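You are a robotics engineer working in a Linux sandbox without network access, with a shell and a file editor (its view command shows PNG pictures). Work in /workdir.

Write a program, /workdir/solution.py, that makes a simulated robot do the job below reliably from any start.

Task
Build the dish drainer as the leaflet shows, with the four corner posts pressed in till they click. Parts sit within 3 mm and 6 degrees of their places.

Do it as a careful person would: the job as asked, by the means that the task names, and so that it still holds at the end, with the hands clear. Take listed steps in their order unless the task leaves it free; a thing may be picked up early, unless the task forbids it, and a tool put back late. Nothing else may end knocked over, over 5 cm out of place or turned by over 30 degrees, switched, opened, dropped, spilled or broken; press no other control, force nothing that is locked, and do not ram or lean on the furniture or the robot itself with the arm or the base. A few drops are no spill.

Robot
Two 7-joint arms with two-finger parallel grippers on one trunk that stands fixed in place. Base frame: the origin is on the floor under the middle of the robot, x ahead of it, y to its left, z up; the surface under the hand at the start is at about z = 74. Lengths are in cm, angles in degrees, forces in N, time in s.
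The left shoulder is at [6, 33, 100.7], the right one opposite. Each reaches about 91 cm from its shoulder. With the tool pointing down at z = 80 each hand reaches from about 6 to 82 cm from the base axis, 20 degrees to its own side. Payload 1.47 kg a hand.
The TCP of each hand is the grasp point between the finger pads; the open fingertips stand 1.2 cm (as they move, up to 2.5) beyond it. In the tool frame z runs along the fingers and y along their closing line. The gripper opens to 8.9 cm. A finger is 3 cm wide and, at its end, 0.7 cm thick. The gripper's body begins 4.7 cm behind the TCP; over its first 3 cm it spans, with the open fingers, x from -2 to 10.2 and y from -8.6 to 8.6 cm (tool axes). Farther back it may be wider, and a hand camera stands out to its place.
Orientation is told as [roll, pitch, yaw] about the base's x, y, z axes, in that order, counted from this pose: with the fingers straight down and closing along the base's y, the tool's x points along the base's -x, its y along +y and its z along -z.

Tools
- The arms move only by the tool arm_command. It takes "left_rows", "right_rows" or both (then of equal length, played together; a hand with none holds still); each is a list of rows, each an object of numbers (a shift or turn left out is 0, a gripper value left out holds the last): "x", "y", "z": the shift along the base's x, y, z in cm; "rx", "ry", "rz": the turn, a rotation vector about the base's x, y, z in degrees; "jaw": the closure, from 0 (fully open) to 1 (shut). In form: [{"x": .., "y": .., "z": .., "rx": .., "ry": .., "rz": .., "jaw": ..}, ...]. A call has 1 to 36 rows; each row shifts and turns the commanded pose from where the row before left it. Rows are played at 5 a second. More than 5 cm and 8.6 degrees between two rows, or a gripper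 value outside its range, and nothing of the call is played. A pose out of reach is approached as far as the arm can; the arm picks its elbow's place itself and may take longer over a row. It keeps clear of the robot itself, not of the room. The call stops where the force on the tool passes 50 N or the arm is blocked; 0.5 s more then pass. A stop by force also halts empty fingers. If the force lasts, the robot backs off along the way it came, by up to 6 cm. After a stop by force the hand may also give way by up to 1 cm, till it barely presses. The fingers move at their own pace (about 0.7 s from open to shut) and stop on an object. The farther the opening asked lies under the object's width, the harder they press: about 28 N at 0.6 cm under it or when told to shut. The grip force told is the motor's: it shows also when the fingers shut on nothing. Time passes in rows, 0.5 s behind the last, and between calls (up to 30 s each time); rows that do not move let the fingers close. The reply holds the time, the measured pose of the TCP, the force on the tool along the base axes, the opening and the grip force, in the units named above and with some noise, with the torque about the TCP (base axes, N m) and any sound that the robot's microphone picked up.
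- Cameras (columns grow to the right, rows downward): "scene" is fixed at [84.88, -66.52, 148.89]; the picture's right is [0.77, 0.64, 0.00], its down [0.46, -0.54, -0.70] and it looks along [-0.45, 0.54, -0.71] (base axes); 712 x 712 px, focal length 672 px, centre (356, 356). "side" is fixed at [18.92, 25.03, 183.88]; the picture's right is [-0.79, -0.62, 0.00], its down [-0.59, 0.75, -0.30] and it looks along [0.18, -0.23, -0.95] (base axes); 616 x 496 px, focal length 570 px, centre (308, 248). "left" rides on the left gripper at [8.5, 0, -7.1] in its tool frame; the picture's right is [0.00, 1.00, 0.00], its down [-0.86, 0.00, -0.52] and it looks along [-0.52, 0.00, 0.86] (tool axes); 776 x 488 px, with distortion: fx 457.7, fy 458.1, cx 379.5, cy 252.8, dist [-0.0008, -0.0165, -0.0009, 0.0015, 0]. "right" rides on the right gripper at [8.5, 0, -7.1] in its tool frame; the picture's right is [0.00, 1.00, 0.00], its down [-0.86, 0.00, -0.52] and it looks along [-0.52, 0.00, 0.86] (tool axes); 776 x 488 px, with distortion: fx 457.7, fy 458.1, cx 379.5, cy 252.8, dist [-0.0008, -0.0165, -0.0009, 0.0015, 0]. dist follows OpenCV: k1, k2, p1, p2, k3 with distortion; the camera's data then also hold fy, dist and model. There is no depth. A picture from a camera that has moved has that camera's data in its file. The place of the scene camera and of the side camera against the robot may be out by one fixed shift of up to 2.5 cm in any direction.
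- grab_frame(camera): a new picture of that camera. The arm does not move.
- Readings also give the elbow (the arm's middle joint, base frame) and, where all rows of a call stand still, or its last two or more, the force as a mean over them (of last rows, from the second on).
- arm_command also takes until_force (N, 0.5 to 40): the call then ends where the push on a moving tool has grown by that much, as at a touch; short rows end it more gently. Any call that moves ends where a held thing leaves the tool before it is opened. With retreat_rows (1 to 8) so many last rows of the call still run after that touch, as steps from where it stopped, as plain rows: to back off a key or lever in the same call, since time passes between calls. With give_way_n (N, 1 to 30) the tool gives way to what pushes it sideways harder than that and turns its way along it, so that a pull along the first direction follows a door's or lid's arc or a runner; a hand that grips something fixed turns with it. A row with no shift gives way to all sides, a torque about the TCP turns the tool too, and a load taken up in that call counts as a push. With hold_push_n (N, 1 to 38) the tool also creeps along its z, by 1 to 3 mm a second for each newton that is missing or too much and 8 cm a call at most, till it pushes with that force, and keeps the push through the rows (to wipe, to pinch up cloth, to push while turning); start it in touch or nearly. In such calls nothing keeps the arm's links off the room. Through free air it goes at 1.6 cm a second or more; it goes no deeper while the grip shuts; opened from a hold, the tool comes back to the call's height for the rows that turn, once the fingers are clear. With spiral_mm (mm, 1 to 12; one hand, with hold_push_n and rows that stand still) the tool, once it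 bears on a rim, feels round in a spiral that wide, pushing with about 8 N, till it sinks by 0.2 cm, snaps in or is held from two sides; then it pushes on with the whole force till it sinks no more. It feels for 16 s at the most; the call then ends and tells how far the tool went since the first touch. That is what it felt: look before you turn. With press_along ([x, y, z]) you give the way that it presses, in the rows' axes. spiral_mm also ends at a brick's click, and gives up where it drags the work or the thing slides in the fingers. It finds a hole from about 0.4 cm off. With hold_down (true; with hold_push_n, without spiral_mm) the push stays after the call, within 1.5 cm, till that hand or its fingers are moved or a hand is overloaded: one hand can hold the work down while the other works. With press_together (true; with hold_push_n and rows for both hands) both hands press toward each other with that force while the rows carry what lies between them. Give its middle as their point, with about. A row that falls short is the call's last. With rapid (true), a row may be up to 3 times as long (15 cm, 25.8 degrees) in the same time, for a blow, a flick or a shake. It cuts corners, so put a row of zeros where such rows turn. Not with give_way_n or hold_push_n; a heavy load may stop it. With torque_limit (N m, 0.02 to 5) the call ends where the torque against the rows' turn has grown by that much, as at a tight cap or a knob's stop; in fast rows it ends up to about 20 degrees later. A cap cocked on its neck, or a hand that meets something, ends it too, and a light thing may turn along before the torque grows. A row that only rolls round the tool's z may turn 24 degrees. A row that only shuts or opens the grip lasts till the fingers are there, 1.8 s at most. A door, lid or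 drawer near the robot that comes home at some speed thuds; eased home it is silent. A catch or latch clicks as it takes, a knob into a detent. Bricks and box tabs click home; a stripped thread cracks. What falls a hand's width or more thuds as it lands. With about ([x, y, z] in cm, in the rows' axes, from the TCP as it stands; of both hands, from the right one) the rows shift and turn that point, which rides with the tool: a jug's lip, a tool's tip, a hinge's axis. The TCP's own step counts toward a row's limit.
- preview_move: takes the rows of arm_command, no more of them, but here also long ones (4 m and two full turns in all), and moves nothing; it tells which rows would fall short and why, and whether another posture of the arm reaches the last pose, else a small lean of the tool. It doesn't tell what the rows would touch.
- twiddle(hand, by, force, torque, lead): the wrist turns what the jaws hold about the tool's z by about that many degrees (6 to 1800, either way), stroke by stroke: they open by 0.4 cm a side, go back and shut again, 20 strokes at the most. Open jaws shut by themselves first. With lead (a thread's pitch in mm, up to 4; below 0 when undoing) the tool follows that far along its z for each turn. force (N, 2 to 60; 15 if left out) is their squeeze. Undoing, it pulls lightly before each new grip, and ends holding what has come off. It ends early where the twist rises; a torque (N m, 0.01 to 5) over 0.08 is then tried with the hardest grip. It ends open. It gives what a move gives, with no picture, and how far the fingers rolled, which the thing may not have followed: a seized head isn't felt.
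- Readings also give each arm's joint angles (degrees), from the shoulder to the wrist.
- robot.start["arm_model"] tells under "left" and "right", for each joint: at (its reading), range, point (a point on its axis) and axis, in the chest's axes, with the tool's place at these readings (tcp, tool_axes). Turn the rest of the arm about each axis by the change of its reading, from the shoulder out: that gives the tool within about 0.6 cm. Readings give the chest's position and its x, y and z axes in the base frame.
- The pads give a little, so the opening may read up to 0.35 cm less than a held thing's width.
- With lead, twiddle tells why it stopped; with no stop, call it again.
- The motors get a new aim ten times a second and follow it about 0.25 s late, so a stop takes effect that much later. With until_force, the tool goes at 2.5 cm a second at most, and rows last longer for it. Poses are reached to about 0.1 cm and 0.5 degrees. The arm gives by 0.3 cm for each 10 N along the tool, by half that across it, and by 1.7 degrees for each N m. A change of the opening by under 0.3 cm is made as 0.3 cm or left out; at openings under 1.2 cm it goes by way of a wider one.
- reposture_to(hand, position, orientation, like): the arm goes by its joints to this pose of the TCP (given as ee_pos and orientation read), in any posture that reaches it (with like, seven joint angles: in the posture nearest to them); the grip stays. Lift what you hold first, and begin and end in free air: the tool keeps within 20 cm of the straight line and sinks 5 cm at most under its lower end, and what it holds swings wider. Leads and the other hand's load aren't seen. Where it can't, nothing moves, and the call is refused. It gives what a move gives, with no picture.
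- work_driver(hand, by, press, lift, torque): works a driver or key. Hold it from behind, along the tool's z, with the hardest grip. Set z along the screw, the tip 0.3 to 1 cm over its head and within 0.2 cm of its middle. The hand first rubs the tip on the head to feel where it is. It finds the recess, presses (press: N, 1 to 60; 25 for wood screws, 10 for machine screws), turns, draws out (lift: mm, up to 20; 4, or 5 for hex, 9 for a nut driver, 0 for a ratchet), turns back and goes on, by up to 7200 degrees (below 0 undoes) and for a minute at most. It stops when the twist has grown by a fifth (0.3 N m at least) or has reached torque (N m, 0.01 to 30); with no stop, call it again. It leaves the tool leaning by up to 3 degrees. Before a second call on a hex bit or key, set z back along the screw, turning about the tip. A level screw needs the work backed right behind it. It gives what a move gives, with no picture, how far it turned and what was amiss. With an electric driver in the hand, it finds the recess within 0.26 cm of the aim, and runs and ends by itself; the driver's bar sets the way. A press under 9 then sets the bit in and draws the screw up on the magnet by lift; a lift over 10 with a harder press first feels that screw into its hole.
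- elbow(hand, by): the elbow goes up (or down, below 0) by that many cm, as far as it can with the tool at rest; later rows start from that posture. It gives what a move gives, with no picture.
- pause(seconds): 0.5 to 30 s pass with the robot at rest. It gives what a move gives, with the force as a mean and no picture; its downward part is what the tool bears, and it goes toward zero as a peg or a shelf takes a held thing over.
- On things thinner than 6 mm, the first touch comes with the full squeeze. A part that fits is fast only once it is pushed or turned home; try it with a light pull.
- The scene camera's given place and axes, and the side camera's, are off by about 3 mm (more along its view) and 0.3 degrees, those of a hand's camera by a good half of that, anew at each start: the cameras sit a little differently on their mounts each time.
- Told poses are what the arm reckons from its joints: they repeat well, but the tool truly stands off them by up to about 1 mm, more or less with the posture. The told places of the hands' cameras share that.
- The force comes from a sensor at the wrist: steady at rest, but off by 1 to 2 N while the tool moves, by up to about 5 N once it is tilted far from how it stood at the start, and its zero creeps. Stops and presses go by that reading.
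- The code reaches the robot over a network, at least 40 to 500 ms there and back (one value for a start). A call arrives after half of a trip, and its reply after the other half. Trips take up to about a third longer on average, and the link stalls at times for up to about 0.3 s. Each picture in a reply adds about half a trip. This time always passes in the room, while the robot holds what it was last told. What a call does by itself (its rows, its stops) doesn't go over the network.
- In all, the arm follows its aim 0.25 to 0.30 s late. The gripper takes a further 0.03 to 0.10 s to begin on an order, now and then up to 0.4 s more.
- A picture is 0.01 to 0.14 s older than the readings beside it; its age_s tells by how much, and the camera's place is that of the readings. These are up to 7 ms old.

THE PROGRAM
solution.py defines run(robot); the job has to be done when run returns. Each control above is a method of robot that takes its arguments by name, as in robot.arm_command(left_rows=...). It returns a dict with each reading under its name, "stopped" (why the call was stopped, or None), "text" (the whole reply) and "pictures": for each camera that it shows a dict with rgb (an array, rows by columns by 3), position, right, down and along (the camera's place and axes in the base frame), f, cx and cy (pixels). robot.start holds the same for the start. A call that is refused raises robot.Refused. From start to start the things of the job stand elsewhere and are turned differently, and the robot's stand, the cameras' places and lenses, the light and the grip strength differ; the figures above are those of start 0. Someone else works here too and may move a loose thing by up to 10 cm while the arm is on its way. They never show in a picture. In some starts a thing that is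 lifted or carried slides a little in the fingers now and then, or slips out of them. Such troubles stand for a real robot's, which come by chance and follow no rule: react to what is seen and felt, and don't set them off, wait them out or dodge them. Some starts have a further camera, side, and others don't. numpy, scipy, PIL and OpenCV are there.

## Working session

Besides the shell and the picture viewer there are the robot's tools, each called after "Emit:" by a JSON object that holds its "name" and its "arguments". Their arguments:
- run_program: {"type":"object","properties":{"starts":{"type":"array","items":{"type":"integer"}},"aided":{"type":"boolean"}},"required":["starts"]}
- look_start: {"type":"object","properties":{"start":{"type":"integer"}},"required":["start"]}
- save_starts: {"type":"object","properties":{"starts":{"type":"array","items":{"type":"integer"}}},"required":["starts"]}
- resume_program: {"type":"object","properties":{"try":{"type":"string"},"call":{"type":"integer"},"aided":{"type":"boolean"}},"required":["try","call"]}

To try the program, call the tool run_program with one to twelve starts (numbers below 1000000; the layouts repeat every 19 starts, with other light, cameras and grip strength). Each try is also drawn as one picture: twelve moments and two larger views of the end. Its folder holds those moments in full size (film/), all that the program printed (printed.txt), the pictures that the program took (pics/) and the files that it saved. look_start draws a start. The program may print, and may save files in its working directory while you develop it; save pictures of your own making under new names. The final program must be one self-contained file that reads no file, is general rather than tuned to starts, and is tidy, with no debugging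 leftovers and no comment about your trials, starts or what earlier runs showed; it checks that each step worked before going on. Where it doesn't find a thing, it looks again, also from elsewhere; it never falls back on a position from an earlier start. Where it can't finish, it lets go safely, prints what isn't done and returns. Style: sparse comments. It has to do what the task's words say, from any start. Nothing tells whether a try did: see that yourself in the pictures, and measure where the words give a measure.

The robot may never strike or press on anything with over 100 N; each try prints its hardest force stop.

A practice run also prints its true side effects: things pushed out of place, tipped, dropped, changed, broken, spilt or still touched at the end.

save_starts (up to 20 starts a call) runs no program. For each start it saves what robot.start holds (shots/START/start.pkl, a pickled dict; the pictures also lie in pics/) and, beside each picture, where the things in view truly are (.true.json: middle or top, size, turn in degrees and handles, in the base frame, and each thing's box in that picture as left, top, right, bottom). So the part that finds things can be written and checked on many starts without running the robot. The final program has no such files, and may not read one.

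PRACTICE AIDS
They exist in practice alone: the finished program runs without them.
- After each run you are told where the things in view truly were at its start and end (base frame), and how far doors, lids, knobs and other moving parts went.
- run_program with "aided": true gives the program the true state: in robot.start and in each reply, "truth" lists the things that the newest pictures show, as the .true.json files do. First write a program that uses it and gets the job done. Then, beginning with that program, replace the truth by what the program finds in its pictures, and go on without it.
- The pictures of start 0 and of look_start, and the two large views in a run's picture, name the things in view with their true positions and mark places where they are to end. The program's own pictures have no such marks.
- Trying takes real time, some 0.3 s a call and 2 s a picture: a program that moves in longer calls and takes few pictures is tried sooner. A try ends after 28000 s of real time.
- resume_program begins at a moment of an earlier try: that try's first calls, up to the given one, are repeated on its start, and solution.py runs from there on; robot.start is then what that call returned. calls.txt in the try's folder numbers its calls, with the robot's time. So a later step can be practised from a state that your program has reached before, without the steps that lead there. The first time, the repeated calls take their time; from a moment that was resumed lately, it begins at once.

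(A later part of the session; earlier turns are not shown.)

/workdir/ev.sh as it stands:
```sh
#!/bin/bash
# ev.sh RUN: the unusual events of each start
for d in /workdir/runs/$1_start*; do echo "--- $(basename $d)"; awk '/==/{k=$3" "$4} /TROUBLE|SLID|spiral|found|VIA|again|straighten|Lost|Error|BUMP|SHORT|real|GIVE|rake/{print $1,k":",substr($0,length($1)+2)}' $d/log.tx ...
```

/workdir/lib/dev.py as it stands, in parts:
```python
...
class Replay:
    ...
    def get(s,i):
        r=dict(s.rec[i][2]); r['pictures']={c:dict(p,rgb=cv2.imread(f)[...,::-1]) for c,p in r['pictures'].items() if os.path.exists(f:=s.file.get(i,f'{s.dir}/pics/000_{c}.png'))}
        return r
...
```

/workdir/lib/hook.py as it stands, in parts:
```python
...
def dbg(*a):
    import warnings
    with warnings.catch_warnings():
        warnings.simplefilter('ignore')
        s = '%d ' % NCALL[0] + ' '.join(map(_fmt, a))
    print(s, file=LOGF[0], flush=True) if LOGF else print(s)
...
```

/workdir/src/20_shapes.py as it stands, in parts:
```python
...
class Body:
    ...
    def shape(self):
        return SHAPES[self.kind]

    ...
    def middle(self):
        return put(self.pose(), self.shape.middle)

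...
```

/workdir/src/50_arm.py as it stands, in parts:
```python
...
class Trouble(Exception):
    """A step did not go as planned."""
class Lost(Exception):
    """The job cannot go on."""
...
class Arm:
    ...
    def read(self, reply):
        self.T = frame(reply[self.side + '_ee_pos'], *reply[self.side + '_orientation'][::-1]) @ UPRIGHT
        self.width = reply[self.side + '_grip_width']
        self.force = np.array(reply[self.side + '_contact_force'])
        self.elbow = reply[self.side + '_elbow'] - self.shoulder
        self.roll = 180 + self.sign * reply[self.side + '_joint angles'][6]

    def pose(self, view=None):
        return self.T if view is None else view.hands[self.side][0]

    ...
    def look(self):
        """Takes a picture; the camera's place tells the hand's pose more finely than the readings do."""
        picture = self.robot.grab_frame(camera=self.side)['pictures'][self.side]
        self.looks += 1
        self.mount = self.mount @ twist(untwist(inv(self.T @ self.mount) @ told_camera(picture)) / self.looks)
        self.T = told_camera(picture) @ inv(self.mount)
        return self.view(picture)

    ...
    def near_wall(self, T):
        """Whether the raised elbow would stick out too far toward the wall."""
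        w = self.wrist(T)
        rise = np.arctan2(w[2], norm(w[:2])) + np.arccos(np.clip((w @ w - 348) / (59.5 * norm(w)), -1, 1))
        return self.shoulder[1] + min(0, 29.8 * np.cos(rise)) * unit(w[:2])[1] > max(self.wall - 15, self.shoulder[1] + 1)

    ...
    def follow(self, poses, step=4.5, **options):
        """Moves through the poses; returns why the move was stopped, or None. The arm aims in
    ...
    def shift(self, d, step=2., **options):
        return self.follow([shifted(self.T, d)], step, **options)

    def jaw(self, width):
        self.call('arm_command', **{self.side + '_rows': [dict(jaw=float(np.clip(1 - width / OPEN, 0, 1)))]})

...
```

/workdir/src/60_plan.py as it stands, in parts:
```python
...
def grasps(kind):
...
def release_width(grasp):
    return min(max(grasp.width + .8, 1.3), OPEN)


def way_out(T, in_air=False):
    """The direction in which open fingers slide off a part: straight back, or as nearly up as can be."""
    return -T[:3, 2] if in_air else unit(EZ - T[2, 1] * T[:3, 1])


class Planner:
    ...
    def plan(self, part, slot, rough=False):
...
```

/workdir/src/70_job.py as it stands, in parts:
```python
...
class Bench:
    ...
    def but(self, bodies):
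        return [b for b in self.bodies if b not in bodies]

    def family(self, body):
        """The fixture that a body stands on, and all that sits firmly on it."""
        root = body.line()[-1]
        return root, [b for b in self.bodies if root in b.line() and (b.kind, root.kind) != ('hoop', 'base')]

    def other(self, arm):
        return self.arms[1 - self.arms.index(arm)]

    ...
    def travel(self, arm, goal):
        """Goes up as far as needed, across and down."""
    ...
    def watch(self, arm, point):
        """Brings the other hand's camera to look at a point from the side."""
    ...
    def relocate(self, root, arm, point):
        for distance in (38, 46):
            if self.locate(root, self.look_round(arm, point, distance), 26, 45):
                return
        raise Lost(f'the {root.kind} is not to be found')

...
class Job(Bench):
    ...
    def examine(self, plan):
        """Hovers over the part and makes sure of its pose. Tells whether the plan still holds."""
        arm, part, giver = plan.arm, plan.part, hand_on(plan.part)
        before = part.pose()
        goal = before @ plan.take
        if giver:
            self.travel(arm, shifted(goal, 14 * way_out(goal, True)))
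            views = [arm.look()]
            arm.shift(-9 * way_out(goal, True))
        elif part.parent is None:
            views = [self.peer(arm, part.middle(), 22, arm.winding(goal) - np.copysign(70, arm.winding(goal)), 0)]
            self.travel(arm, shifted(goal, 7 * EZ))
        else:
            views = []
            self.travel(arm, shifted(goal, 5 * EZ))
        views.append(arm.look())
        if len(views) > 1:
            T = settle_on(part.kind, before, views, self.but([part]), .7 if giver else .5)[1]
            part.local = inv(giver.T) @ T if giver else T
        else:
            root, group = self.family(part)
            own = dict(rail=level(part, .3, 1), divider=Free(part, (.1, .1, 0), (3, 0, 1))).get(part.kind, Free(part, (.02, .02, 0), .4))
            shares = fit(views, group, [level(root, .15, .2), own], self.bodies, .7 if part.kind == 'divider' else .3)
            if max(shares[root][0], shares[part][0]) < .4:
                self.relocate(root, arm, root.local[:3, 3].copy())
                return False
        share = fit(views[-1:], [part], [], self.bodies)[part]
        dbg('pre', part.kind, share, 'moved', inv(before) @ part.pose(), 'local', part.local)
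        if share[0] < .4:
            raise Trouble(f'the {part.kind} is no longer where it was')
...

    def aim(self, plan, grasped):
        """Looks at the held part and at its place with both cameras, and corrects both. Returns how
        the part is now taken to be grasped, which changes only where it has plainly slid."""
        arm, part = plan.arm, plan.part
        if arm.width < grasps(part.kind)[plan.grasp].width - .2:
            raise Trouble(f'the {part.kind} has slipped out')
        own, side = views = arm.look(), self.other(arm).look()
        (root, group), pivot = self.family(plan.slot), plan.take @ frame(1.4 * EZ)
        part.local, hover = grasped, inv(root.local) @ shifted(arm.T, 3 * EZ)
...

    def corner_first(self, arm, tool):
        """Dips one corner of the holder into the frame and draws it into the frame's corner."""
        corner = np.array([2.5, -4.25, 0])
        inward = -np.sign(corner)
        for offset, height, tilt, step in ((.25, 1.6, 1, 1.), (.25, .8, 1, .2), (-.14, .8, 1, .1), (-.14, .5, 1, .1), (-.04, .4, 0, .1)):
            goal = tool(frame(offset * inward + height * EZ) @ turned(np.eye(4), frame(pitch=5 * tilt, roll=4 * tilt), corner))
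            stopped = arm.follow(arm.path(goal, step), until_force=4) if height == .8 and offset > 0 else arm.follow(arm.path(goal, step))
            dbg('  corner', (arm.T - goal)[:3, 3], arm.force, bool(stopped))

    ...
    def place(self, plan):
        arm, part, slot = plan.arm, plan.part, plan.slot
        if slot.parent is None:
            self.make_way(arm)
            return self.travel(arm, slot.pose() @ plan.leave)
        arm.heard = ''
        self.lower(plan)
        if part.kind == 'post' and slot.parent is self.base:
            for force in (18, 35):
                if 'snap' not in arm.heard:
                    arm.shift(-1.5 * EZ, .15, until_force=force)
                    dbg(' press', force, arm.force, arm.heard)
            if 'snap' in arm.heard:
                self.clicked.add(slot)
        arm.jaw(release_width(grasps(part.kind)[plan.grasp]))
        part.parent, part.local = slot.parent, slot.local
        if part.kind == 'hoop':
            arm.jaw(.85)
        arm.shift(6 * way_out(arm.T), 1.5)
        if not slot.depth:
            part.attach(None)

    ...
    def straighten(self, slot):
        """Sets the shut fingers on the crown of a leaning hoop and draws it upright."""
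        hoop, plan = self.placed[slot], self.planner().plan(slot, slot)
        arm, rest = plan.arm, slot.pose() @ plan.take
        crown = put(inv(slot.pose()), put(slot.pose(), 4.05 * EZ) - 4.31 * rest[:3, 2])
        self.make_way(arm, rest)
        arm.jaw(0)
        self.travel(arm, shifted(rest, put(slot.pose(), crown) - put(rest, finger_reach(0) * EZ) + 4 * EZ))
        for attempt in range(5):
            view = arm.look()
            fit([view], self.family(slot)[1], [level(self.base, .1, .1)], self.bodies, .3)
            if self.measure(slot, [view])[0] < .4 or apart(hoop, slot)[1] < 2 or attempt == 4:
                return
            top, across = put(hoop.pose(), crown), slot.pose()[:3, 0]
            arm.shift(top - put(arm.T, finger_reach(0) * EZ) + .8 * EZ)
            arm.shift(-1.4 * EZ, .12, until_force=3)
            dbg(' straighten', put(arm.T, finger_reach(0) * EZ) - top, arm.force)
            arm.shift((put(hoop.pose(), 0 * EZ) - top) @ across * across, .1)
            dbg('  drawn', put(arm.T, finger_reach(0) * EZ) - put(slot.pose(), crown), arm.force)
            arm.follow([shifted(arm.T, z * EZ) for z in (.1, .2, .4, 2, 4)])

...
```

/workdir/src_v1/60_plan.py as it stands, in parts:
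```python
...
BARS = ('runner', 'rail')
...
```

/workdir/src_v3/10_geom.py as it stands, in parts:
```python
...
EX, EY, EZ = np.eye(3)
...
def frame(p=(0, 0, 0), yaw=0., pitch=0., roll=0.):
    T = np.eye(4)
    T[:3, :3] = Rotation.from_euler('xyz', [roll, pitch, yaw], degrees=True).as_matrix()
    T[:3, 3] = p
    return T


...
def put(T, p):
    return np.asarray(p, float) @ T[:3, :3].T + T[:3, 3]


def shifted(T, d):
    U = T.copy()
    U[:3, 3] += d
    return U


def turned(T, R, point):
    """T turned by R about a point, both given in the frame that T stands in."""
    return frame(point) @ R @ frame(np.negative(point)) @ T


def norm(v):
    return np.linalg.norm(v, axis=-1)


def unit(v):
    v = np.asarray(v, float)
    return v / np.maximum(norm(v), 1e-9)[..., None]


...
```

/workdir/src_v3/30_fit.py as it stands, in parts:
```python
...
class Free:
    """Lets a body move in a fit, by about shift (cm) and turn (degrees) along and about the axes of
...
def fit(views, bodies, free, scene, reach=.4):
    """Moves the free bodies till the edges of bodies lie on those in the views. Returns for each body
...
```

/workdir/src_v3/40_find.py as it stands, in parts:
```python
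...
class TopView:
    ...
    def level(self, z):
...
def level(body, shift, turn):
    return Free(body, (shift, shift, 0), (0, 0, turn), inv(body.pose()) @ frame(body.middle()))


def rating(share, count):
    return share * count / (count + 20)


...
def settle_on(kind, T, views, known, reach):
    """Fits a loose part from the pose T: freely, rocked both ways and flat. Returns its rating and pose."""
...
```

View /workdir/v/a.png

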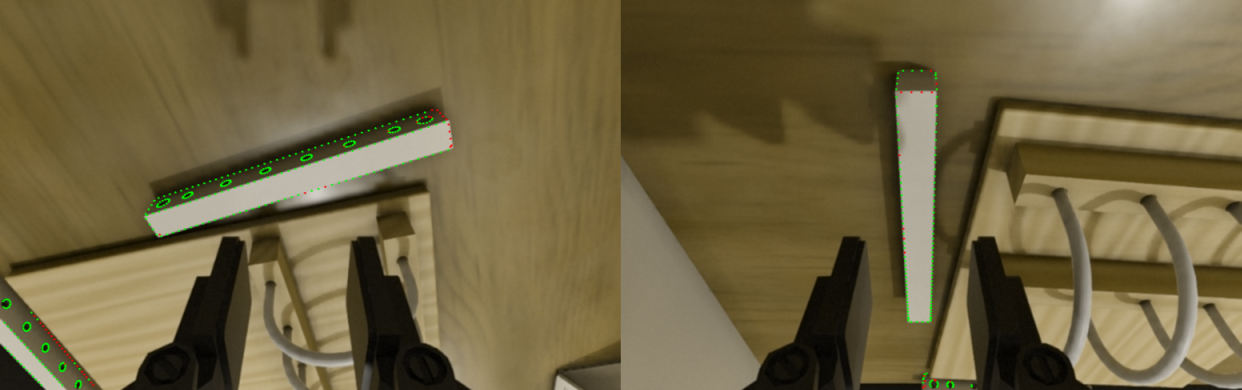

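```bash
cd /workdir && python - <<'E'
import re
def sub(f,a,b):
    s=open(f).read(); assert s.count(a)==1,(f,a,s.count(a)); open(f,'w').write(s.replace(a,b))
def between(f,a,b,new):
    s=open(f).read(); i=s.index(a); j=s.index(b,i); open(f,'w').write(s[:i]+new+s[j:])
sub('src/50_arm.py',"max(self.wall - 15, self.shoulder[1] + 1)","max(self.wall - 18, self.shoulder[1] + .5)")
f='src/60_plan.py'
sub(f,"    return -T[:3, 2] if in_air else unit(EZ - T[2, 1] * T[:3, 1])","    return -T[:3, 2] if in_air else unit(EZ - round(T[2, 1], 1) * T[:3, 1])")
f='src/70_job.py'
sub(f,"""        arm.jaw(release_width(grasps(part.kind)[plan.grasp]))
        part.parent, part.local = slot.parent, slot.local
        if part.kind == 'hoop':
            arm.jaw(.85)
        arm.shift(6 * way_out(arm.T), 1.5)
""","""        arm.jaw(.93 if part.kind == 'hoop' else release_width(grasps(part.kind)[plan.grasp]))
        dbg(' release', arm.width)
        part.parent, part.local = slot.parent, slot.local
        rises = [*np.arange(.3, 3.4, .3), 6] if part.kind == 'hoop' else [1.5, 3, 4.5, 6]
        arm.follow([shifted(arm.T, rise * way_out(arm.T)) for rise in rises])
""")
sub(f,"""            arm.shift((put(hoop.pose(), 0 * EZ) - top) @ across * across, .1)
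""","""            draw = (hoop.pose()[:3, 3] - top) @ across * across
            arm.follow([shifted(arm.T, share * draw - .12 * EZ) for share in (0, 0, *np.linspace(0, 1, 9))])
""")
between(f,"    def aim(self, plan, grasped):","    def corner_first(",'''    def in_hand(self, part, views, grasped, play):
        """Fits a held part, first as it was grasped and then slid or turned between the pads. Returns how
        well it shows and how it is now taken to be grasped, which changes only where it has plainly moved."""
        pivot = inv(grasped) @ frame(1.4 * EZ)

        def attempt(start, shift, turn):
            part.local = start
            share, count = fit(views, [part], [Free(part, shift, turn, pivot)], self.bodies, .3)[part]
            return (share - .35) * count, share, part.local

        slides = [shifted(grasped, z * EZ) for z in np.arange(-2, 2.1, .5)]
        rounds = [slides] + [[grasped @ frame(x * EX) for x in np.arange(-12, 12.1, .6)]] * (part.kind in BARS)
        rounds += [[turned(T, frame(pitch=s * pitch), 1.4 * EZ) for T in slides for s in (-1, 1)] for pitch in (8, 16, 25)]
        steady = best = attempt(grasped, (.05, .03, 0), (.5, 0, .3))
        for starts in rounds:
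            best = max(best, *(attempt(T, (.3, .05 * play, .3), (play, 4, play / 2)) for T in starts), key=lambda f: f[0])
            if best[1] > (.7 if part.kind in BARS else .6):
                break
        moved = best[0] > steady[0] + 4 and norm(put(best[2], part.shape.skin) - put(steady[2], part.shape.skin)).max() > .2
        dbg(' SLID' if moved else ' aim part', steady[:2], 'wide', best[:2], inv(pivot) @ inv(grasped) @ best[2] @ pivot)
        _, share, part.local = best if moved else steady
        return share, part.local if moved else grasped

    def aim(self, plan, grasped):
        """Looks at the held part and at its place with both cameras, and corrects both."""
        arm, part = plan.arm, plan.part
        if arm.width < grasps(part.kind)[plan.grasp].width - .2:
            raise Trouble(f'the {part.kind} has slipped out')
        own, side = views = arm.look(), self.other(arm).look()
        root, group = self.family(plan.slot)
        hover = inv(root.local) @ shifted(arm.T, 3 * EZ)

        def anchor():
            shares = (fit([own], group, [level(root, .1, .1)], self.bodies, .3), fit([side], group, [Free(side.slack, .15, 0)], self.bodies, .3))
            dbg('  anchor', shares[0][root], shares[1][root], side.slack.local[:3, 3])
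            return max(rating(*share[root]) for share in shares) > .4

        if not anchor():
            side.slack.local = np.eye(4)
            fit(views, group, [level(root, .5, 2)], self.bodies, 1.1)
            dbg(' aim again', root.local)
            if not anchor():
                self.relocate(root, arm, root.local[:3, 3].copy())
                self.travel(arm, root.local @ hover)
                self.watch(arm, part.middle())
                return self.aim(plan, grasped)
        return self.in_hand(part, views, grasped, 1)[1]

''')
between(f,"        if len(views) > 1:\n            T = settle_on","        else:\n            root, group",'''        if giver:
            self.in_hand(part, views + [giver.look()], part.local, 5)
        elif part.parent is None:
            part.local = settle_on(part.kind, before, views, self.but([part]), .5)[1]
''')
E
cat > v/hoops.py <<'E'
_b=Job.step
def step(s,kind,*a):
    if kind=='holder':
        for _ in range(2):
            if s.audit(): break
        raise Lost('dev stop')
    return _b(s,kind,*a)
Job.step=step
_s=Job.straighten
def straighten(s,slot):
    if len(s.placed)==8 and s.__dict__.get('aud'): _s(s,slot)
Job.straighten=straighten
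_a=Job.audit
def audit(s):
    s.aud=1; dbg('AUDIT'); return _a(s)
Job.audit=audit
E
python build.py dev v/hoops.py && python -c "import solution"; python t2.py 16 17 2 5 14
```

```text
16 6s ru:L24>50~R46>12 ru:L12>46~R50>24
17 3s 
2 8s ru:L24>24
5 2s ru:L12>12
14 2s ru:R3>0
```

Emit:
{"name": "run_program", "arguments": {"starts": [19,20,21,22,27,31,35,36]}}

```text
start 19: the program ran to its end; ended at 437 s after 215 calls; force stops 0; side effects: none; picture: runs/017_start19/film.png
truly, at the start (base frame, cm): drainer base middle [49.5, -2.0, 75.2], turned -91.0 degrees; hoop runner middle [53.4, 44.5, 75.4], turned -157.0 degrees; hoop runner middle [39.9, 25.9, 75.8], turned -117.0 degrees; plate hoop middle [55.4, 38.2, 79.4], turned -91.0 degrees; plate hoop middle [55.3, 34.1, 79.4], turned -91.0 degrees; plate hoop middle [55.3, 30.0, 79.4], turned -91.0 degrees; plate hoop middle [55.2, 25.9, 79.4], turned -91.0 degrees; plate hoop middle [55.1, 21.8, 79.4], turned -91.0 degrees; plate hoop middle [55.0, 17.7, 79.4], turned -91.0 degrees; side rail middle [48.1, -47.0, 75.7], turned -2.0 degrees; side rail middle [48.3, -42.2, 75.7], turned -2.0 degrees; cup peg middle [38.1, -29.0, 78.6], turned -92.0 degrees; cup peg middle [45.1, -29.2, 78.6], turned -92.0 degrees; cup peg middle [52.1, -29.4, 78.6], turned -92.0 degrees; cup peg middle [59.1, -29.6, 78.6], turned -92.0 degrees; cutlery holder middle [54.4, -36.0, 79.2], turned -92.0 degrees
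truly, at the end (base frame, cm): drainer base middle [49.5, -2.0, 75.2], turned -91.0 degrees; hoop runner middle [45.6, 1.2, 75.5], turned 89.0 degrees; hoop runner middle [53.6, 1.1, 75.5], turned 89.0 degrees; plate hoop middle [49.6, -5.1, 78.9], turned -91.0 degrees; plate hoop middle [49.5, -2.6, 78.9], turned -91.0 degrees; plate hoop middle [49.6, 0.0, 78.9], turned -91.0 degrees; plate hoop middle [49.5, 2.4, 78.9], turned -91.0 degrees; plate hoop middle [49.6, 5.0, 78.9], turned -91.0 degrees; plate hoop middle [49.7, 7.4, 78.9], turned -91.0 degrees; side rail middle [48.1, -47.0, 75.7], turned -2.0 degrees; side rail middle [48.3, -42.2, 75.7], turned -2.0 degrees; cup peg middle [38.1, -29.0, 78.6], turned -92.0 degrees; cup peg middle [45.1, -29.2, 78.6], turned -92.0 degrees; cup peg middle [52.1, -29.4, 78.6], turned -92.0 degrees; cup peg middle [59.1, -29.6, 78.6], turned -92.0 degrees; cutlery holder middle [54.4, -36.0, 79.2], turned -92.0 degrees
build()
    ~~~~~~~~~^^
  File "solution.py", line 1571, in build
    holder, = self.step('holder', 1.2, [(base, (FRAME_X, 0, FLOOR))])
              ~~~~~~~~~^^^^^^^^^^^^^^^^^^^^^^^^^^^^^^^^^^^^^^^^^^^^^^
  File "solution.py", line 1664, in step
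    raise Lost('dev stop')
<run_path>.Lost: dev stop

start 20: the program ran to its end; ended at 460 s after 206 calls; force stops 0; side effects: none; picture: runs/017_start20/film.png
truly, at the start (base frame, cm): drainer base middle [49.9, 1.3, 75.2], turned -87.0 degrees; hoop runner middle [53.1, 50.2, 75.3], turned -48.0 degrees; hoop runner middle [38.6, 38.1, 75.8], turned -114.0 degrees; plate hoop middle [56.8, 41.2, 79.4], turned -97.0 degrees; plate hoop middle [56.3, 37.1, 79.4], turned -97.0 degrees; plate hoop middle [55.8, 33.0, 79.4], turned -97.0 degrees; plate hoop middle [55.3, 29.0, 79.4], turned -97.0 degrees; plate hoop middle [54.8, 24.9, 79.4], turned -97.0 degrees; plate hoop middle [54.4, 20.8, 79.4], turned -97.0 degrees; side rail middle [48.5, -42.4, 75.7], turned 0.0 degrees; side rail middle [48.5, -37.6, 75.7], turned 0.0 degrees; cup peg middle [38.0, -24.7, 78.6], turned -90.0 degrees; cup peg middle [45.0, -24.7, 78.6], turned -90.0 degrees; cup peg middle [52.0, -24.7, 78.6], turned -90.0 degrees; cup peg middle [59.0, -24.7, 78.6], turned -90.0 degrees; cutlery holder middle [49.5, -50.8, 78.2], turned -158.0 degrees
truly, at the end (base frame, cm): drainer base middle [49.9, 1.3, 75.2], turned -87.0 degrees; hoop runner middle [45.8, 4.2, 75.5], turned -87.0 degrees; hoop runner middle [53.8, 4.6, 75.5], turned 93.0 degrees; plate hoop middle [50.0, -1.8, 78.9], turned -87.0 degrees; plate hoop middle [50.0, 0.7, 78.9], turned -87.0 degrees; plate hoop middle [49.8, 3.2, 78.9], turned -87.0 degrees; plate hoop middle [49.6, 5.7, 78.9], turned -87.0 degrees; plate hoop middle [49.5, 8.2, 78.9], turned -87.0 degrees; plate hoop middle [49.4, 10.7, 78.9], turned -87.0 degrees; side rail middle [48.5, -42.4, 75.7], turned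 0.0 degrees; side rail middle [48.5, -37.6, 75.7], turned 0.0 degrees; cup peg middle [38.0, -24.7, 78.6], turned -90.0 degrees; cup peg middle [45.0, -24.7, 78.6], turned -90.0 degrees; cup peg middle [52.0, -24.7, 78.6], turned -90.0 degrees; cup peg middle [59.0, -24.7, 78.6], turned -90.0 degrees; cutlery holder middle [49.5, -50.8, 78.2], turned -158.0 degrees
build()
    ~~~~~~~~~^^
  File "solution.py", line 1571, in build
    holder, = self.step('holder', 1.2, [(base, (FRAME_X, 0, FLOOR))])
              ~~~~~~~~~^^^^^^^^^^^^^^^^^^^^^^^^^^^^^^^^^^^^^^^^^^^^^^
  File "solution.py", line 1664, in step
    raise Lost('dev stop')
<run_path>.Lost: dev stop

start 21: the program ran to its end; ended at 392 s after 213 calls; force stops 0; side effects: none; picture: runs/017_start21/film.png
truly, at the start (base frame, cm): drainer base middle [48.7, -8.1, 75.2], turned -91.0 degrees; hoop runner middle [48.7, 27.6, 75.8], turned -88.0 degrees; hoop runner middle [60.6, 36.4, 74.8], turned 4.0 degrees; plate hoop middle [56.5, 31.5, 79.4], turned -90.0 degrees; plate hoop middle [56.5, 27.4, 79.4], turned -90.0 degrees; plate hoop middle [56.5, 23.3, 79.4], turned -90.0 degrees; plate hoop middle [56.5, 19.2, 79.4], turned -90.0 degrees; plate hoop middle [56.5, 15.1, 79.4], turned -90.0 degrees; plate hoop middle [56.5, 11.0, 79.4], turned -90.0 degrees; side rail middle [49.5, -52.1, 75.7], turned 6.0 degrees; side rail middle [49.0, -47.3, 75.7], turned 6.0 degrees; cup peg middle [37.2, -35.6, 78.6], turned -84.0 degrees; cup peg middle [44.1, -34.9, 78.6], turned -84.0 degrees; cup peg middle [51.1, -34.1, 78.6], turned -84.0 degrees; cup peg middle [58.1, -33.4, 78.6], turned -84.0 degrees; cutlery holder middle [54.3, -40.3, 79.2], turned -84.0 degrees
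truly, at the end (base frame, cm): drainer base middle [48.7, -8.1, 75.2], turned -91.0 degrees; hoop runner middle [52.8, -5.0, 75.5], turned -91.0 degrees; hoop runner middle [44.8, -4.9, 75.5], turned -91.0 degrees; plate hoop middle [48.7, -11.2, 78.9], turned -90.0 degrees; plate hoop middle [48.7, -8.6, 78.9], turned -90.0 degrees; plate hoop middle [48.7, -6.2, 78.9], turned -91.0 degrees; plate hoop middle [48.8, -3.7, 78.9], turned -90.0 degrees; plate hoop middle [48.8, -1.2, 78.9], turned -91.0 degrees; plate hoop middle [48.9, 1.3, 78.9], turned -90.0 degrees; side rail middle [49.5, -52.1, 75.7], turned 6.0 degrees; side rail middle [49.0, -47.3, 75.7], turned 6.0 degrees; cup peg middle [37.2, -35.6, 78.6], turned -84.0 degrees; cup peg middle [44.1, -34.9, 78.6], turned -84.0 degrees; cup peg middle [51.1, -34.1, 78.6], turned -84.0 degrees; cup peg middle [58.1, -33.4, 78.6], turned -84.0 degrees; cutlery holder middle [54.3, -40.3, 79.2], turned -84.0 degrees
build()
    ~~~~~~~~~^^
  File "solution.py", line 1571, in build
    holder, = self.step('holder', 1.2, [(base, (FRAME_X, 0, FLOOR))])
              ~~~~~~~~~^^^^^^^^^^^^^^^^^^^^^^^^^^^^^^^^^^^^^^^^^^^^^^
  File "solution.py", line 1664, in step
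    raise Lost('dev stop')
<run_path>.Lost: dev stop

start 22: the program ran to its end; ended at 471 s after 246 calls; force stops 0; side effects: none; picture: runs/017_start22/film.png
truly, at the start (base frame, cm): drainer base middle [57.1, -1.1, 75.2], turned -90.0 degrees; hoop runner middle [46.2, 24.3, 75.8], turned -102.0 degrees; hoop runner middle [37.4, 29.8, 75.0], turned 97.0 degrees; plate hoop middle [62.2, 39.2, 79.4], turned -86.0 degrees; plate hoop middle [62.4, 35.1, 79.4], turned -86.0 degrees; plate hoop middle [62.7, 31.0, 79.4], turned -86.0 degrees; plate hoop middle [63.0, 26.9, 79.4], turned -86.0 degrees; plate hoop middle [63.2, 22.8, 79.4], turned -86.0 degrees; plate hoop middle [63.5, 18.7, 79.4], turned -86.0 degrees; side rail middle [54.3, -46.4, 75.7], turned -1.0 degrees; side rail middle [54.4, -41.6, 75.7], turned -1.0 degrees; cup peg middle [44.2, -28.5, 78.6], turned -91.0 degrees; cup peg middle [51.2, -28.7, 78.6], turned -91.0 degrees; cup peg middle [58.2, -28.8, 78.6], turned -91.0 degrees; cup peg middle [65.2, -28.9, 78.6], turned -91.0 degrees; cutlery holder middle [60.6, -35.4, 79.2], turned -91.0 degrees
truly, at the end (base frame, cm): drainer base middle [57.1, -1.1, 75.2], turned -90.0 degrees; hoop runner middle [61.1, 2.1, 75.5], turned -89.0 degrees; hoop runner middle [53.1, 2.1, 75.5], turned -89.0 degrees; plate hoop middle [57.1, -4.1, 78.9], turned -90.0 degrees; plate hoop middle [57.1, -1.7, 78.9], turned -90.0 degrees; plate hoop middle [57.1, 0.9, 78.9], turned -90.0 degrees; plate hoop middle [57.1, 3.3, 78.9], turned -90.0 degrees; plate hoop middle [57.1, 5.9, 78.9], turned -89.0 degrees; plate hoop middle [57.1, 8.3, 78.9], turned -90.0 degrees; side rail middle [54.3, -46.4, 75.7],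 turned -1.0 degrees; side rail middle [54.4, -41.6, 75.7], turned -1.0 degrees; cup peg middle [44.2, -28.5, 78.6], turned -91.0 degrees; cup peg middle [51.2, -28.7, 78.6], turned -91.0 degrees; cup peg middle [58.2, -28.8, 78.6], turned -91.0 degrees; cup peg middle [65.2, -28.9, 78.6], turned -91.0 degrees; cutlery holder middle [60.6, -35.4, 79.2], turned -91.0 degrees
build()
    ~~~~~~~~~^^
  File "solution.py", line 1571, in build
    holder, = self.step('holder', 1.2, [(base, (FRAME_X, 0, FLOOR))])
              ~~~~~~~~~^^^^^^^^^^^^^^^^^^^^^^^^^^^^^^^^^^^^^^^^^^^^^^
  File "solution.py", line 1664, in step
    raise Lost('dev stop')
<run_path>.Lost: dev stop

start 27: the program ran to its end; ended at 421 s after 186 calls; force stops 0; side effects: none; picture: runs/017_start27/film.png
truly, at the start (base frame, cm): drainer base middle [65.5, 4.8, 75.2], turned -91.0 degrees; hoop runner middle [58.7, 38.5, 75.8], turned -88.0 degrees; hoop runner middle [48.3, 38.4, 75.8], turned -63.0 degrees; plate hoop middle [69.7, 49.2, 79.4], turned -88.0 degrees; plate hoop middle [69.9, 45.1, 79.4], turned -88.0 degrees; plate hoop middle [70.1, 41.0, 79.4], turned -88.0 degrees; plate hoop middle [70.3, 36.9, 79.4], turned -88.0 degrees; plate hoop middle [70.4, 32.8, 79.4], turned -88.0 degrees; plate hoop middle [70.6, 28.7, 79.4], turned -88.0 degrees; side rail middle [64.3, -38.4, 75.7], turned 5.0 degrees; side rail middle [63.9, -33.7, 75.7], turned 5.0 degrees; cup peg middle [52.3, -21.8, 78.6], turned -85.0 degrees; cup peg middle [59.2, -21.1, 78.6], turned -85.0 degrees; cup peg middle [66.2, -20.5, 78.6], turned -85.0 degrees; cup peg middle [73.2, -19.9, 78.6], turned -85.0 degrees; cutlery holder middle [74.8, -26.9, 79.2], turned 103.0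 degrees
truly, at the end (base frame, cm): drainer base middle [65.5, 4.8, 75.2], turned -91.0 degrees; hoop runner middle [61.6, 8.0, 75.5], turned 89.0 degrees; hoop runner middle [69.6, 7.9, 75.5], turned -91.0 degrees; plate hoop middle [65.5, 1.7, 78.9], turned -91.0 degrees; plate hoop middle [65.5, 4.2, 78.9], turned -91.0 degrees; plate hoop middle [65.6, 6.7, 78.9], turned -91.0 degrees; plate hoop middle [65.6, 9.2, 78.9], turned -91.0 degrees; plate hoop middle [65.6, 11.7, 78.9], turned -91.0 degrees; plate hoop middle [65.7, 14.2, 78.9], turned -91.0 degrees; side rail middle [64.3, -38.4, 75.7], turned 5.0 degrees; side rail middle [63.9, -33.7, 75.7], turned 5.0 degrees; cup peg middle [52.3, -21.8, 78.6], turned -85.0 degrees; cup peg middle [59.2, -21.1, 78.6], turned -85.0 degrees; cup peg middle [66.2, -20.5, 78.6], turned -85.0 degrees; cup peg middle [73.2, -19.9, 78.6], turned -85.0 degrees; cutlery holder middle [74.8, -26.9, 79.2], turned 103.0 degrees
build()
    ~~~~~~~~~^^
  File "solution.py", line 1571, in build
    holder, = self.step('holder', 1.2, [(base, (FRAME_X, 0, FLOOR))])
              ~~~~~~~~~^^^^^^^^^^^^^^^^^^^^^^^^^^^^^^^^^^^^^^^^^^^^^^
  File "solution.py", line 1664, in step
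    raise Lost('dev stop')
<run_path>.Lost: dev stop

start 31: the program ran to its end; ended at 434 s after 214 calls; force stops 0; side effects: none; picture: runs/017_start31/film.png
truly, at the start (base frame, cm): drainer base middle [66.9, 9.5, 75.2], turned -96.0 degrees; hoop runner middle [58.3, 48.6, 75.8], turned -112.0 degrees; hoop runner middle [46.4, 30.0, 74.8], turned -85.0 degrees; plate hoop middle [73.2, 49.8, 79.4], turned -93.0 degrees; plate hoop middle [73.0, 45.7, 79.4], turned -93.0 degrees; plate hoop middle [72.8, 41.6, 79.4], turned -93.0 degrees; plate hoop middle [72.6, 37.5, 79.4], turned -93.0 degrees; plate hoop middle [72.4, 33.4, 79.4], turned -93.0 degrees; plate hoop middle [72.2, 29.3, 79.4], turned -93.0 degrees; side rail middle [63.5, -37.4, 75.7], turned 0.0 degrees; side rail middle [63.5, -32.6, 75.7], turned 0.0 degrees; cup peg middle [53.0, -19.7, 78.6], turned -90.0 degrees; cup peg middle [60.0, -19.7, 78.6], turned -90.0 degrees; cup peg middle [67.0, -19.7, 78.6], turned -90.0 degrees; cup peg middle [74.0, -19.7, 78.6], turned -90.0 degrees; cutlery holder middle [68.9, -44.1, 78.2], turned -177.0 degrees
truly, at the end (base frame, cm): drainer base middle [66.9, 9.5, 75.2], turned -96.0 degrees; hoop runner middle [63.3, 13.1, 75.5], turned 84.0 degrees; hoop runner middle [71.2, 12.3, 75.5], turned -96.0 degrees; plate hoop middle [66.7, 6.4, 78.9], turned -96.0 degrees; plate hoop middle [67.0, 8.9, 78.9], turned -96.0 degrees; plate hoop middle [67.1, 11.5, 78.9], turned -96.0 degrees; plate hoop middle [67.3, 13.9, 78.9], turned -96.0 degrees; plate hoop middle [67.7, 16.4, 78.9], turned -96.0 degrees; plate hoop middle [67.9, 18.9, 78.9], turned -96.0 degrees; side rail middle [63.5, -37.4, 75.7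], turned 0.0 degrees; side rail middle [63.5, -32.6, 75.7], turned 0.0 degrees; cup peg middle [53.0, -19.7, 78.6], turned -90.0 degrees; cup peg middle [60.0, -19.7, 78.6], turned -90.0 degrees; cup peg middle [67.0, -19.7, 78.6], turned -90.0 degrees; cup peg middle [74.0, -19.7, 78.6], turned -90.0 degrees; cutlery holder middle [68.9, -44.1, 78.2], turned -177.0 degrees
build()
    ~~~~~~~~~^^
  File "solution.py", line 1571, in build
    holder, = self.step('holder', 1.2, [(base, (FRAME_X, 0, FLOOR))])
              ~~~~~~~~~^^^^^^^^^^^^^^^^^^^^^^^^^^^^^^^^^^^^^^^^^^^^^^
  File "solution.py", line 1664, in step
    raise Lost('dev stop')
<run_path>.Lost: dev stop

start 35: the program ran to its end; ended at 500 s after 306 calls; force stops 0; side effects: none; picture: runs/017_start35/film.png
truly, at the start (base frame, cm): drainer base middle [44.8, -9.2, 75.2], turned -89.0 degrees; hoop runner middle [48.8, 37.6, 75.0], turned 1.0 degrees; hoop runner middle [24.5, 28.2, 75.0], turned 84.0 degrees; plate hoop middle [49.6, 31.8, 79.4], turned -95.0 degrees; plate hoop middle [49.3, 27.7, 79.4], turned -95.0 degrees; plate hoop middle [49.0, 23.6, 79.4], turned -95.0 degrees; plate hoop middle [48.6, 19.5, 79.4], turned -95.0 degrees; plate hoop middle [48.3, 15.4, 79.4], turned -95.0 degrees; plate hoop middle [48.0, 11.3, 79.4], turned -95.0 degrees; side rail middle [43.5, -52.4, 75.7], turned 0.0 degrees; side rail middle [43.5, -47.6, 75.7], turned 0.0 degrees; cup peg middle [33.0, -34.7, 78.6], turned -90.0 degrees; cup peg middle [40.0, -34.7, 78.6], turned -90.0 degrees; cup peg middle [47.0, -34.7, 78.6], turned -90.0 degrees; cup peg middle [54.0, -34.7, 78.6], turned -90.0 degrees; cutlery holder middle [41.2, -58.1, 78.2], turned 102.0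 degrees
truly, at the end (base frame, cm): drainer base middle [44.8, -9.2, 75.2], turned -89.0 degrees; hoop runner middle [48.7, -5.8, 75.5], turned -89.0 degrees; hoop runner middle [40.7, -6.0, 75.5], turned -89.0 degrees; plate hoop middle [44.8, -12.1, 78.9], turned -89.0 degrees; plate hoop middle [44.8, -9.6, 78.9], turned -89.0 degrees; plate hoop middle [44.8, -7.1, 78.9], turned -89.0 degrees; plate hoop middle [44.7, -4.5, 78.9], turned -89.0 degrees; plate hoop middle [44.7, -2.2, 78.9], turned -89.0 degrees; plate hoop middle [44.7, 0.3, 78.9], turned -89.0 degrees; side rail middle [43.5, -52.4, 75.7], turned 0.0 degrees; side rail middle [43.5, -47.6, 75.7], turned 0.0 degrees; cup peg middle [33.0, -34.7, 78.6], turned -90.0 degrees; cup peg middle [40.0, -34.7, 78.6], turned -90.0 degrees; cup peg middle [47.0, -34.7, 78.6], turned -90.0 degrees; cup peg middle [54.0, -34.7, 78.6], turned -90.0 degrees; cutlery holder middle [41.2, -58.1, 78.2], turned 102.0 degrees
build()
    ~~~~~~~~~^^
  File "solution.py", line 1571, in build
    holder, = self.step('holder', 1.2, [(base, (FRAME_X, 0, FLOOR))])
              ~~~~~~~~~^^^^^^^^^^^^^^^^^^^^^^^^^^^^^^^^^^^^^^^^^^^^^^
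  File "solution.py", line 1664, in step
    raise Lost('dev stop')
<run_path>.Lost: dev stop

start 36: the program ran to its end; ended at 414 s after 226 calls; force stops 0; side effects: none; picture: runs/017_start36/film.png
truly, at the start (base frame, cm): drainer base middle [54.8, -9.4, 75.2], turned -92.0 degrees; hoop runner middle [47.7, 23.9, 75.8], turned -84.0 degrees; hoop runner middle [41.2, 25.9, 75.8], turned -103.0 degrees; plate hoop middle [58.1, 35.3, 79.4], turned -84.0 degrees; plate hoop middle [58.5, 31.3, 79.4], turned -84.0 degrees; plate hoop middle [59.0, 27.2, 79.4], turned -84.0 degrees; plate hoop middle [59.4, 23.1, 79.4], turned -84.0 degrees; plate hoop middle [59.8, 19.0, 79.4], turned -84.0 degrees; plate hoop middle [60.3, 15.0, 79.4], turned -84.0 degrees; side rail middle [53.8, -52.1, 75.7], turned -1.0 degrees; side rail middle [53.9, -47.3, 75.7], turned -1.0 degrees; cup peg middle [43.6, -34.2, 78.6], turned -91.0 degrees; cup peg middle [50.6, -34.3, 78.6], turned -91.0 degrees; cup peg middle [57.6, -34.5, 78.6], turned -91.0 degrees; cup peg middle [64.6, -34.6, 78.6], turned -91.0 degrees; cutlery holder middle [60.0, -41.0, 79.2], turned -91.0 degrees
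truly, at the end (base frame, cm): drainer base middle [54.8, -9.4, 75.2], turned -92.0 degrees; hoop runner middle [50.9, -6.1, 75.5], turned -92.0 degrees; hoop runner middle [58.9, -6.3, 75.5], turned 88.0 degrees; plate hoop middle [54.7, -12.5, 78.9], turned -92.0 degrees; plate hoop middle [54.8, -9.9, 78.9], turned -92.0 degrees; plate hoop middle [54.8, -7.5, 78.9], turned -92.0 degrees; plate hoop middle [55.0, -4.9, 78.9], turned -92.0 degrees; plate hoop middle [55.0, -2.4, 78.9], turned -92.0 degrees; plate hoop middle [55.1, 0.1, 78.9], turned -92.0 degrees; side rail middle [53.8, -52.1, 75.7], turned -1.0 degrees; side rail middle [53.9, -47.3, 75.7], turned -1.0 degrees; cup peg middle [43.6, -34.2, 78.6], turned -91.0 degrees; cup peg middle [50.6, -34.3, 78.6], turned -91.0 degrees; cup peg middle [57.6, -34.5, 78.6], turned -91.0 degrees; cup peg middle [64.6, -34.6, 78.6], turned -91.0 degrees; cutlery holder middle [60.0, -41.0, 79.2], turned -91.0 degrees
build()
    ~~~~~~~~~^^
  File "solution.py", line 1571, in build
    holder, = self.step('holder', 1.2, [(base, (FRAME_X, 0, FLOOR))])
              ~~~~~~~~~^^^^^^^^^^^^^^^^^^^^^^^^^^^^^^^^^^^^^^^^^^^^^^
  File "solution.py", line 1664, in step
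    raise Lost('dev stop')
<run_path>.Lost: dev stop
```

```bash
cd /workdir; cat > hl.sh <<'E'
#!/bin/bash
for d in runs/$1_start*; do echo -n "$(basename $d): "; grep -e straighten -e "check hoop" -e AUDIT -e release $d/log.txt | awk '/AUDIT/{printf "\n    AUDIT "; next} /release/{if($3<1.2)printf "w%s ",$3; next} /check/{split($0,a,"|"); split(a[2],b," "); printf "%s ",b[2]; next}{printf "S "}'; echo; done
E
chmod +x hl.sh; ./hl.sh 017; ./ev.sh 017 'straighten\|Lost\|real'
```

```text
017_start19: w0.99 0.2 w0.99 -0.2 w0.99 2.9 w0.99 -0.3 w0.99 0.3 w0.99 0.2 
    AUDIT -0.0 -0.3 3.4 -0.2 0.4 0.0 3.3 S -0.1 
    AUDIT 0.0 -0.1 -0.2 -0.2 0.5 0.0 
017_start20: w0.99 -0.1 w0.99 -0.2 w0.99 -0.2 w0.99 -0.8 w0.99 0.1 w0.99 -0.2 
    AUDIT -0.3 -0.3 -0.4 -0.5 0.2 -0.3 
017_start21: w1.00 -0.0 w1.00 -0.2 w1.00 0.1 w1.00 0.2 w1.00 -0.3 w1.00 0.4 
    AUDIT -0.0 -0.1 -0.1 -0.0 -0.3 0.3 
017_start22: w0.99 -0.0 w0.99 0.0 w0.99 -0.2 w0.99 -0.4 w0.99 0.2 w0.99 -0.2 
    AUDIT 0.2 0.1 -0.0 -0.4 -5.4 -0.6 -5.4 S 0.1 
    AUDIT 0.1 -0.2 -0.3 -0.5 0.4 -0.4 
017_start27: w0.99 -0.2 w0.99 -0.2 w0.99 0.1 w0.99 0.1 w0.99 -0.0 w0.99 0.4 
    AUDIT -0.2 -0.3 -0.1 0.0 -0.1 0.2 
017_start31: w0.99 -0.5 w0.99 0.2 w0.99 0.3 w0.99 0.0 w0.99 0.2 w0.99 0.3 
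    AUDIT -0.2 -0.2 -3.2 -0.4 0.1 0.2 -2.7 S -3.1 S -3.5 S 0.3 
    AUDIT -0.2 -0.1 -0.1 -0.3 0.0 0.2 
017_start35: w0.99 -0.6 w0.99 -0.1 w0.99 -0.0 w0.99 -0.8 w0.99 -0.7 w0.99 -0.8 
    AUDIT 0.1 0.1 -2.6 -0.1 -0.3 -0.3 
017_start36: w1.00 -0.3 w1.00 -0.3 w1.00 -0.4 w1.00 -0.2 w1.00 -0.1 w1.00 0.2 
    AUDIT -0.1 -0.4 -0.3 -3.8 -0.8 0.3 -3.4 S 0.4 
    AUDIT -0.2 -0.5 -0.1 0.4 -0.6 0.4 
--- 017_start19
--- 017_start20
53 runner left: SLID (1.50 .36) wide (125.59 .79) <.10 .02 .25|.4 -.2 0>
--- 017_start21
--- 017_start22
50 runner left: == runner left 2.24 <0 1.92 .80|-90.0 0 180.0> <48.00 -1.20 85.04|-135.0 0 0> VIA
74 runner right: SLID (-57.20 .20) wide (88.41 .70) <-8.51 .10 .02|0 -.4 -.5>
--- 017_start27
64 runner left: SLID (32.50 .47) wide (129.59 .80) <-.06 .01 .24|.3 -.1 .1>
100 hoop left: SLID (31.87 .54) wide (69.99 .78) <.07 0 -.70|0 -.3 .2>
--- 017_start31
45 runner left: SLID (94.95 .70) wide (114.64 .77) <-.07 0 .10|.1 -.3 -.1>
66 runner left: SLID (67.48 .60) wide (131.79 .83) <-.05 0 .21|.3 .1 -.1>
138 hoop left: SLID (32.80 .55) wide (65.25 .75) <0 .01 -.63|0 .2 0>
--- 017_start35
58 runner left: == runner left 4.30 <.39 2.87 .80|-90.0 0 168.0> <44.69 -5.04 85.04|-135.0 0 0> VIA
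100 runner right: TROUBLE the runner is no longer where it was <51.29 -9.51 89.51|-134.5 8.6 8.4> 3.65
135 runner left: == runner left 2.98 <-3.40 2.31 .80|90.0 0 24.0> <44.69 -5.04 85.04|-135.0 0 0> VIA
161 runner right: SLID (19.13 .39) wide (214.21 .80) <-.11 .07 .12|1.6 -2.0 .5>
175 runner right: SLID (36.64 .46) wide (154.44 .81) <-.02 0 .11|-.8 2.0 -.1>
--- 017_start36
```

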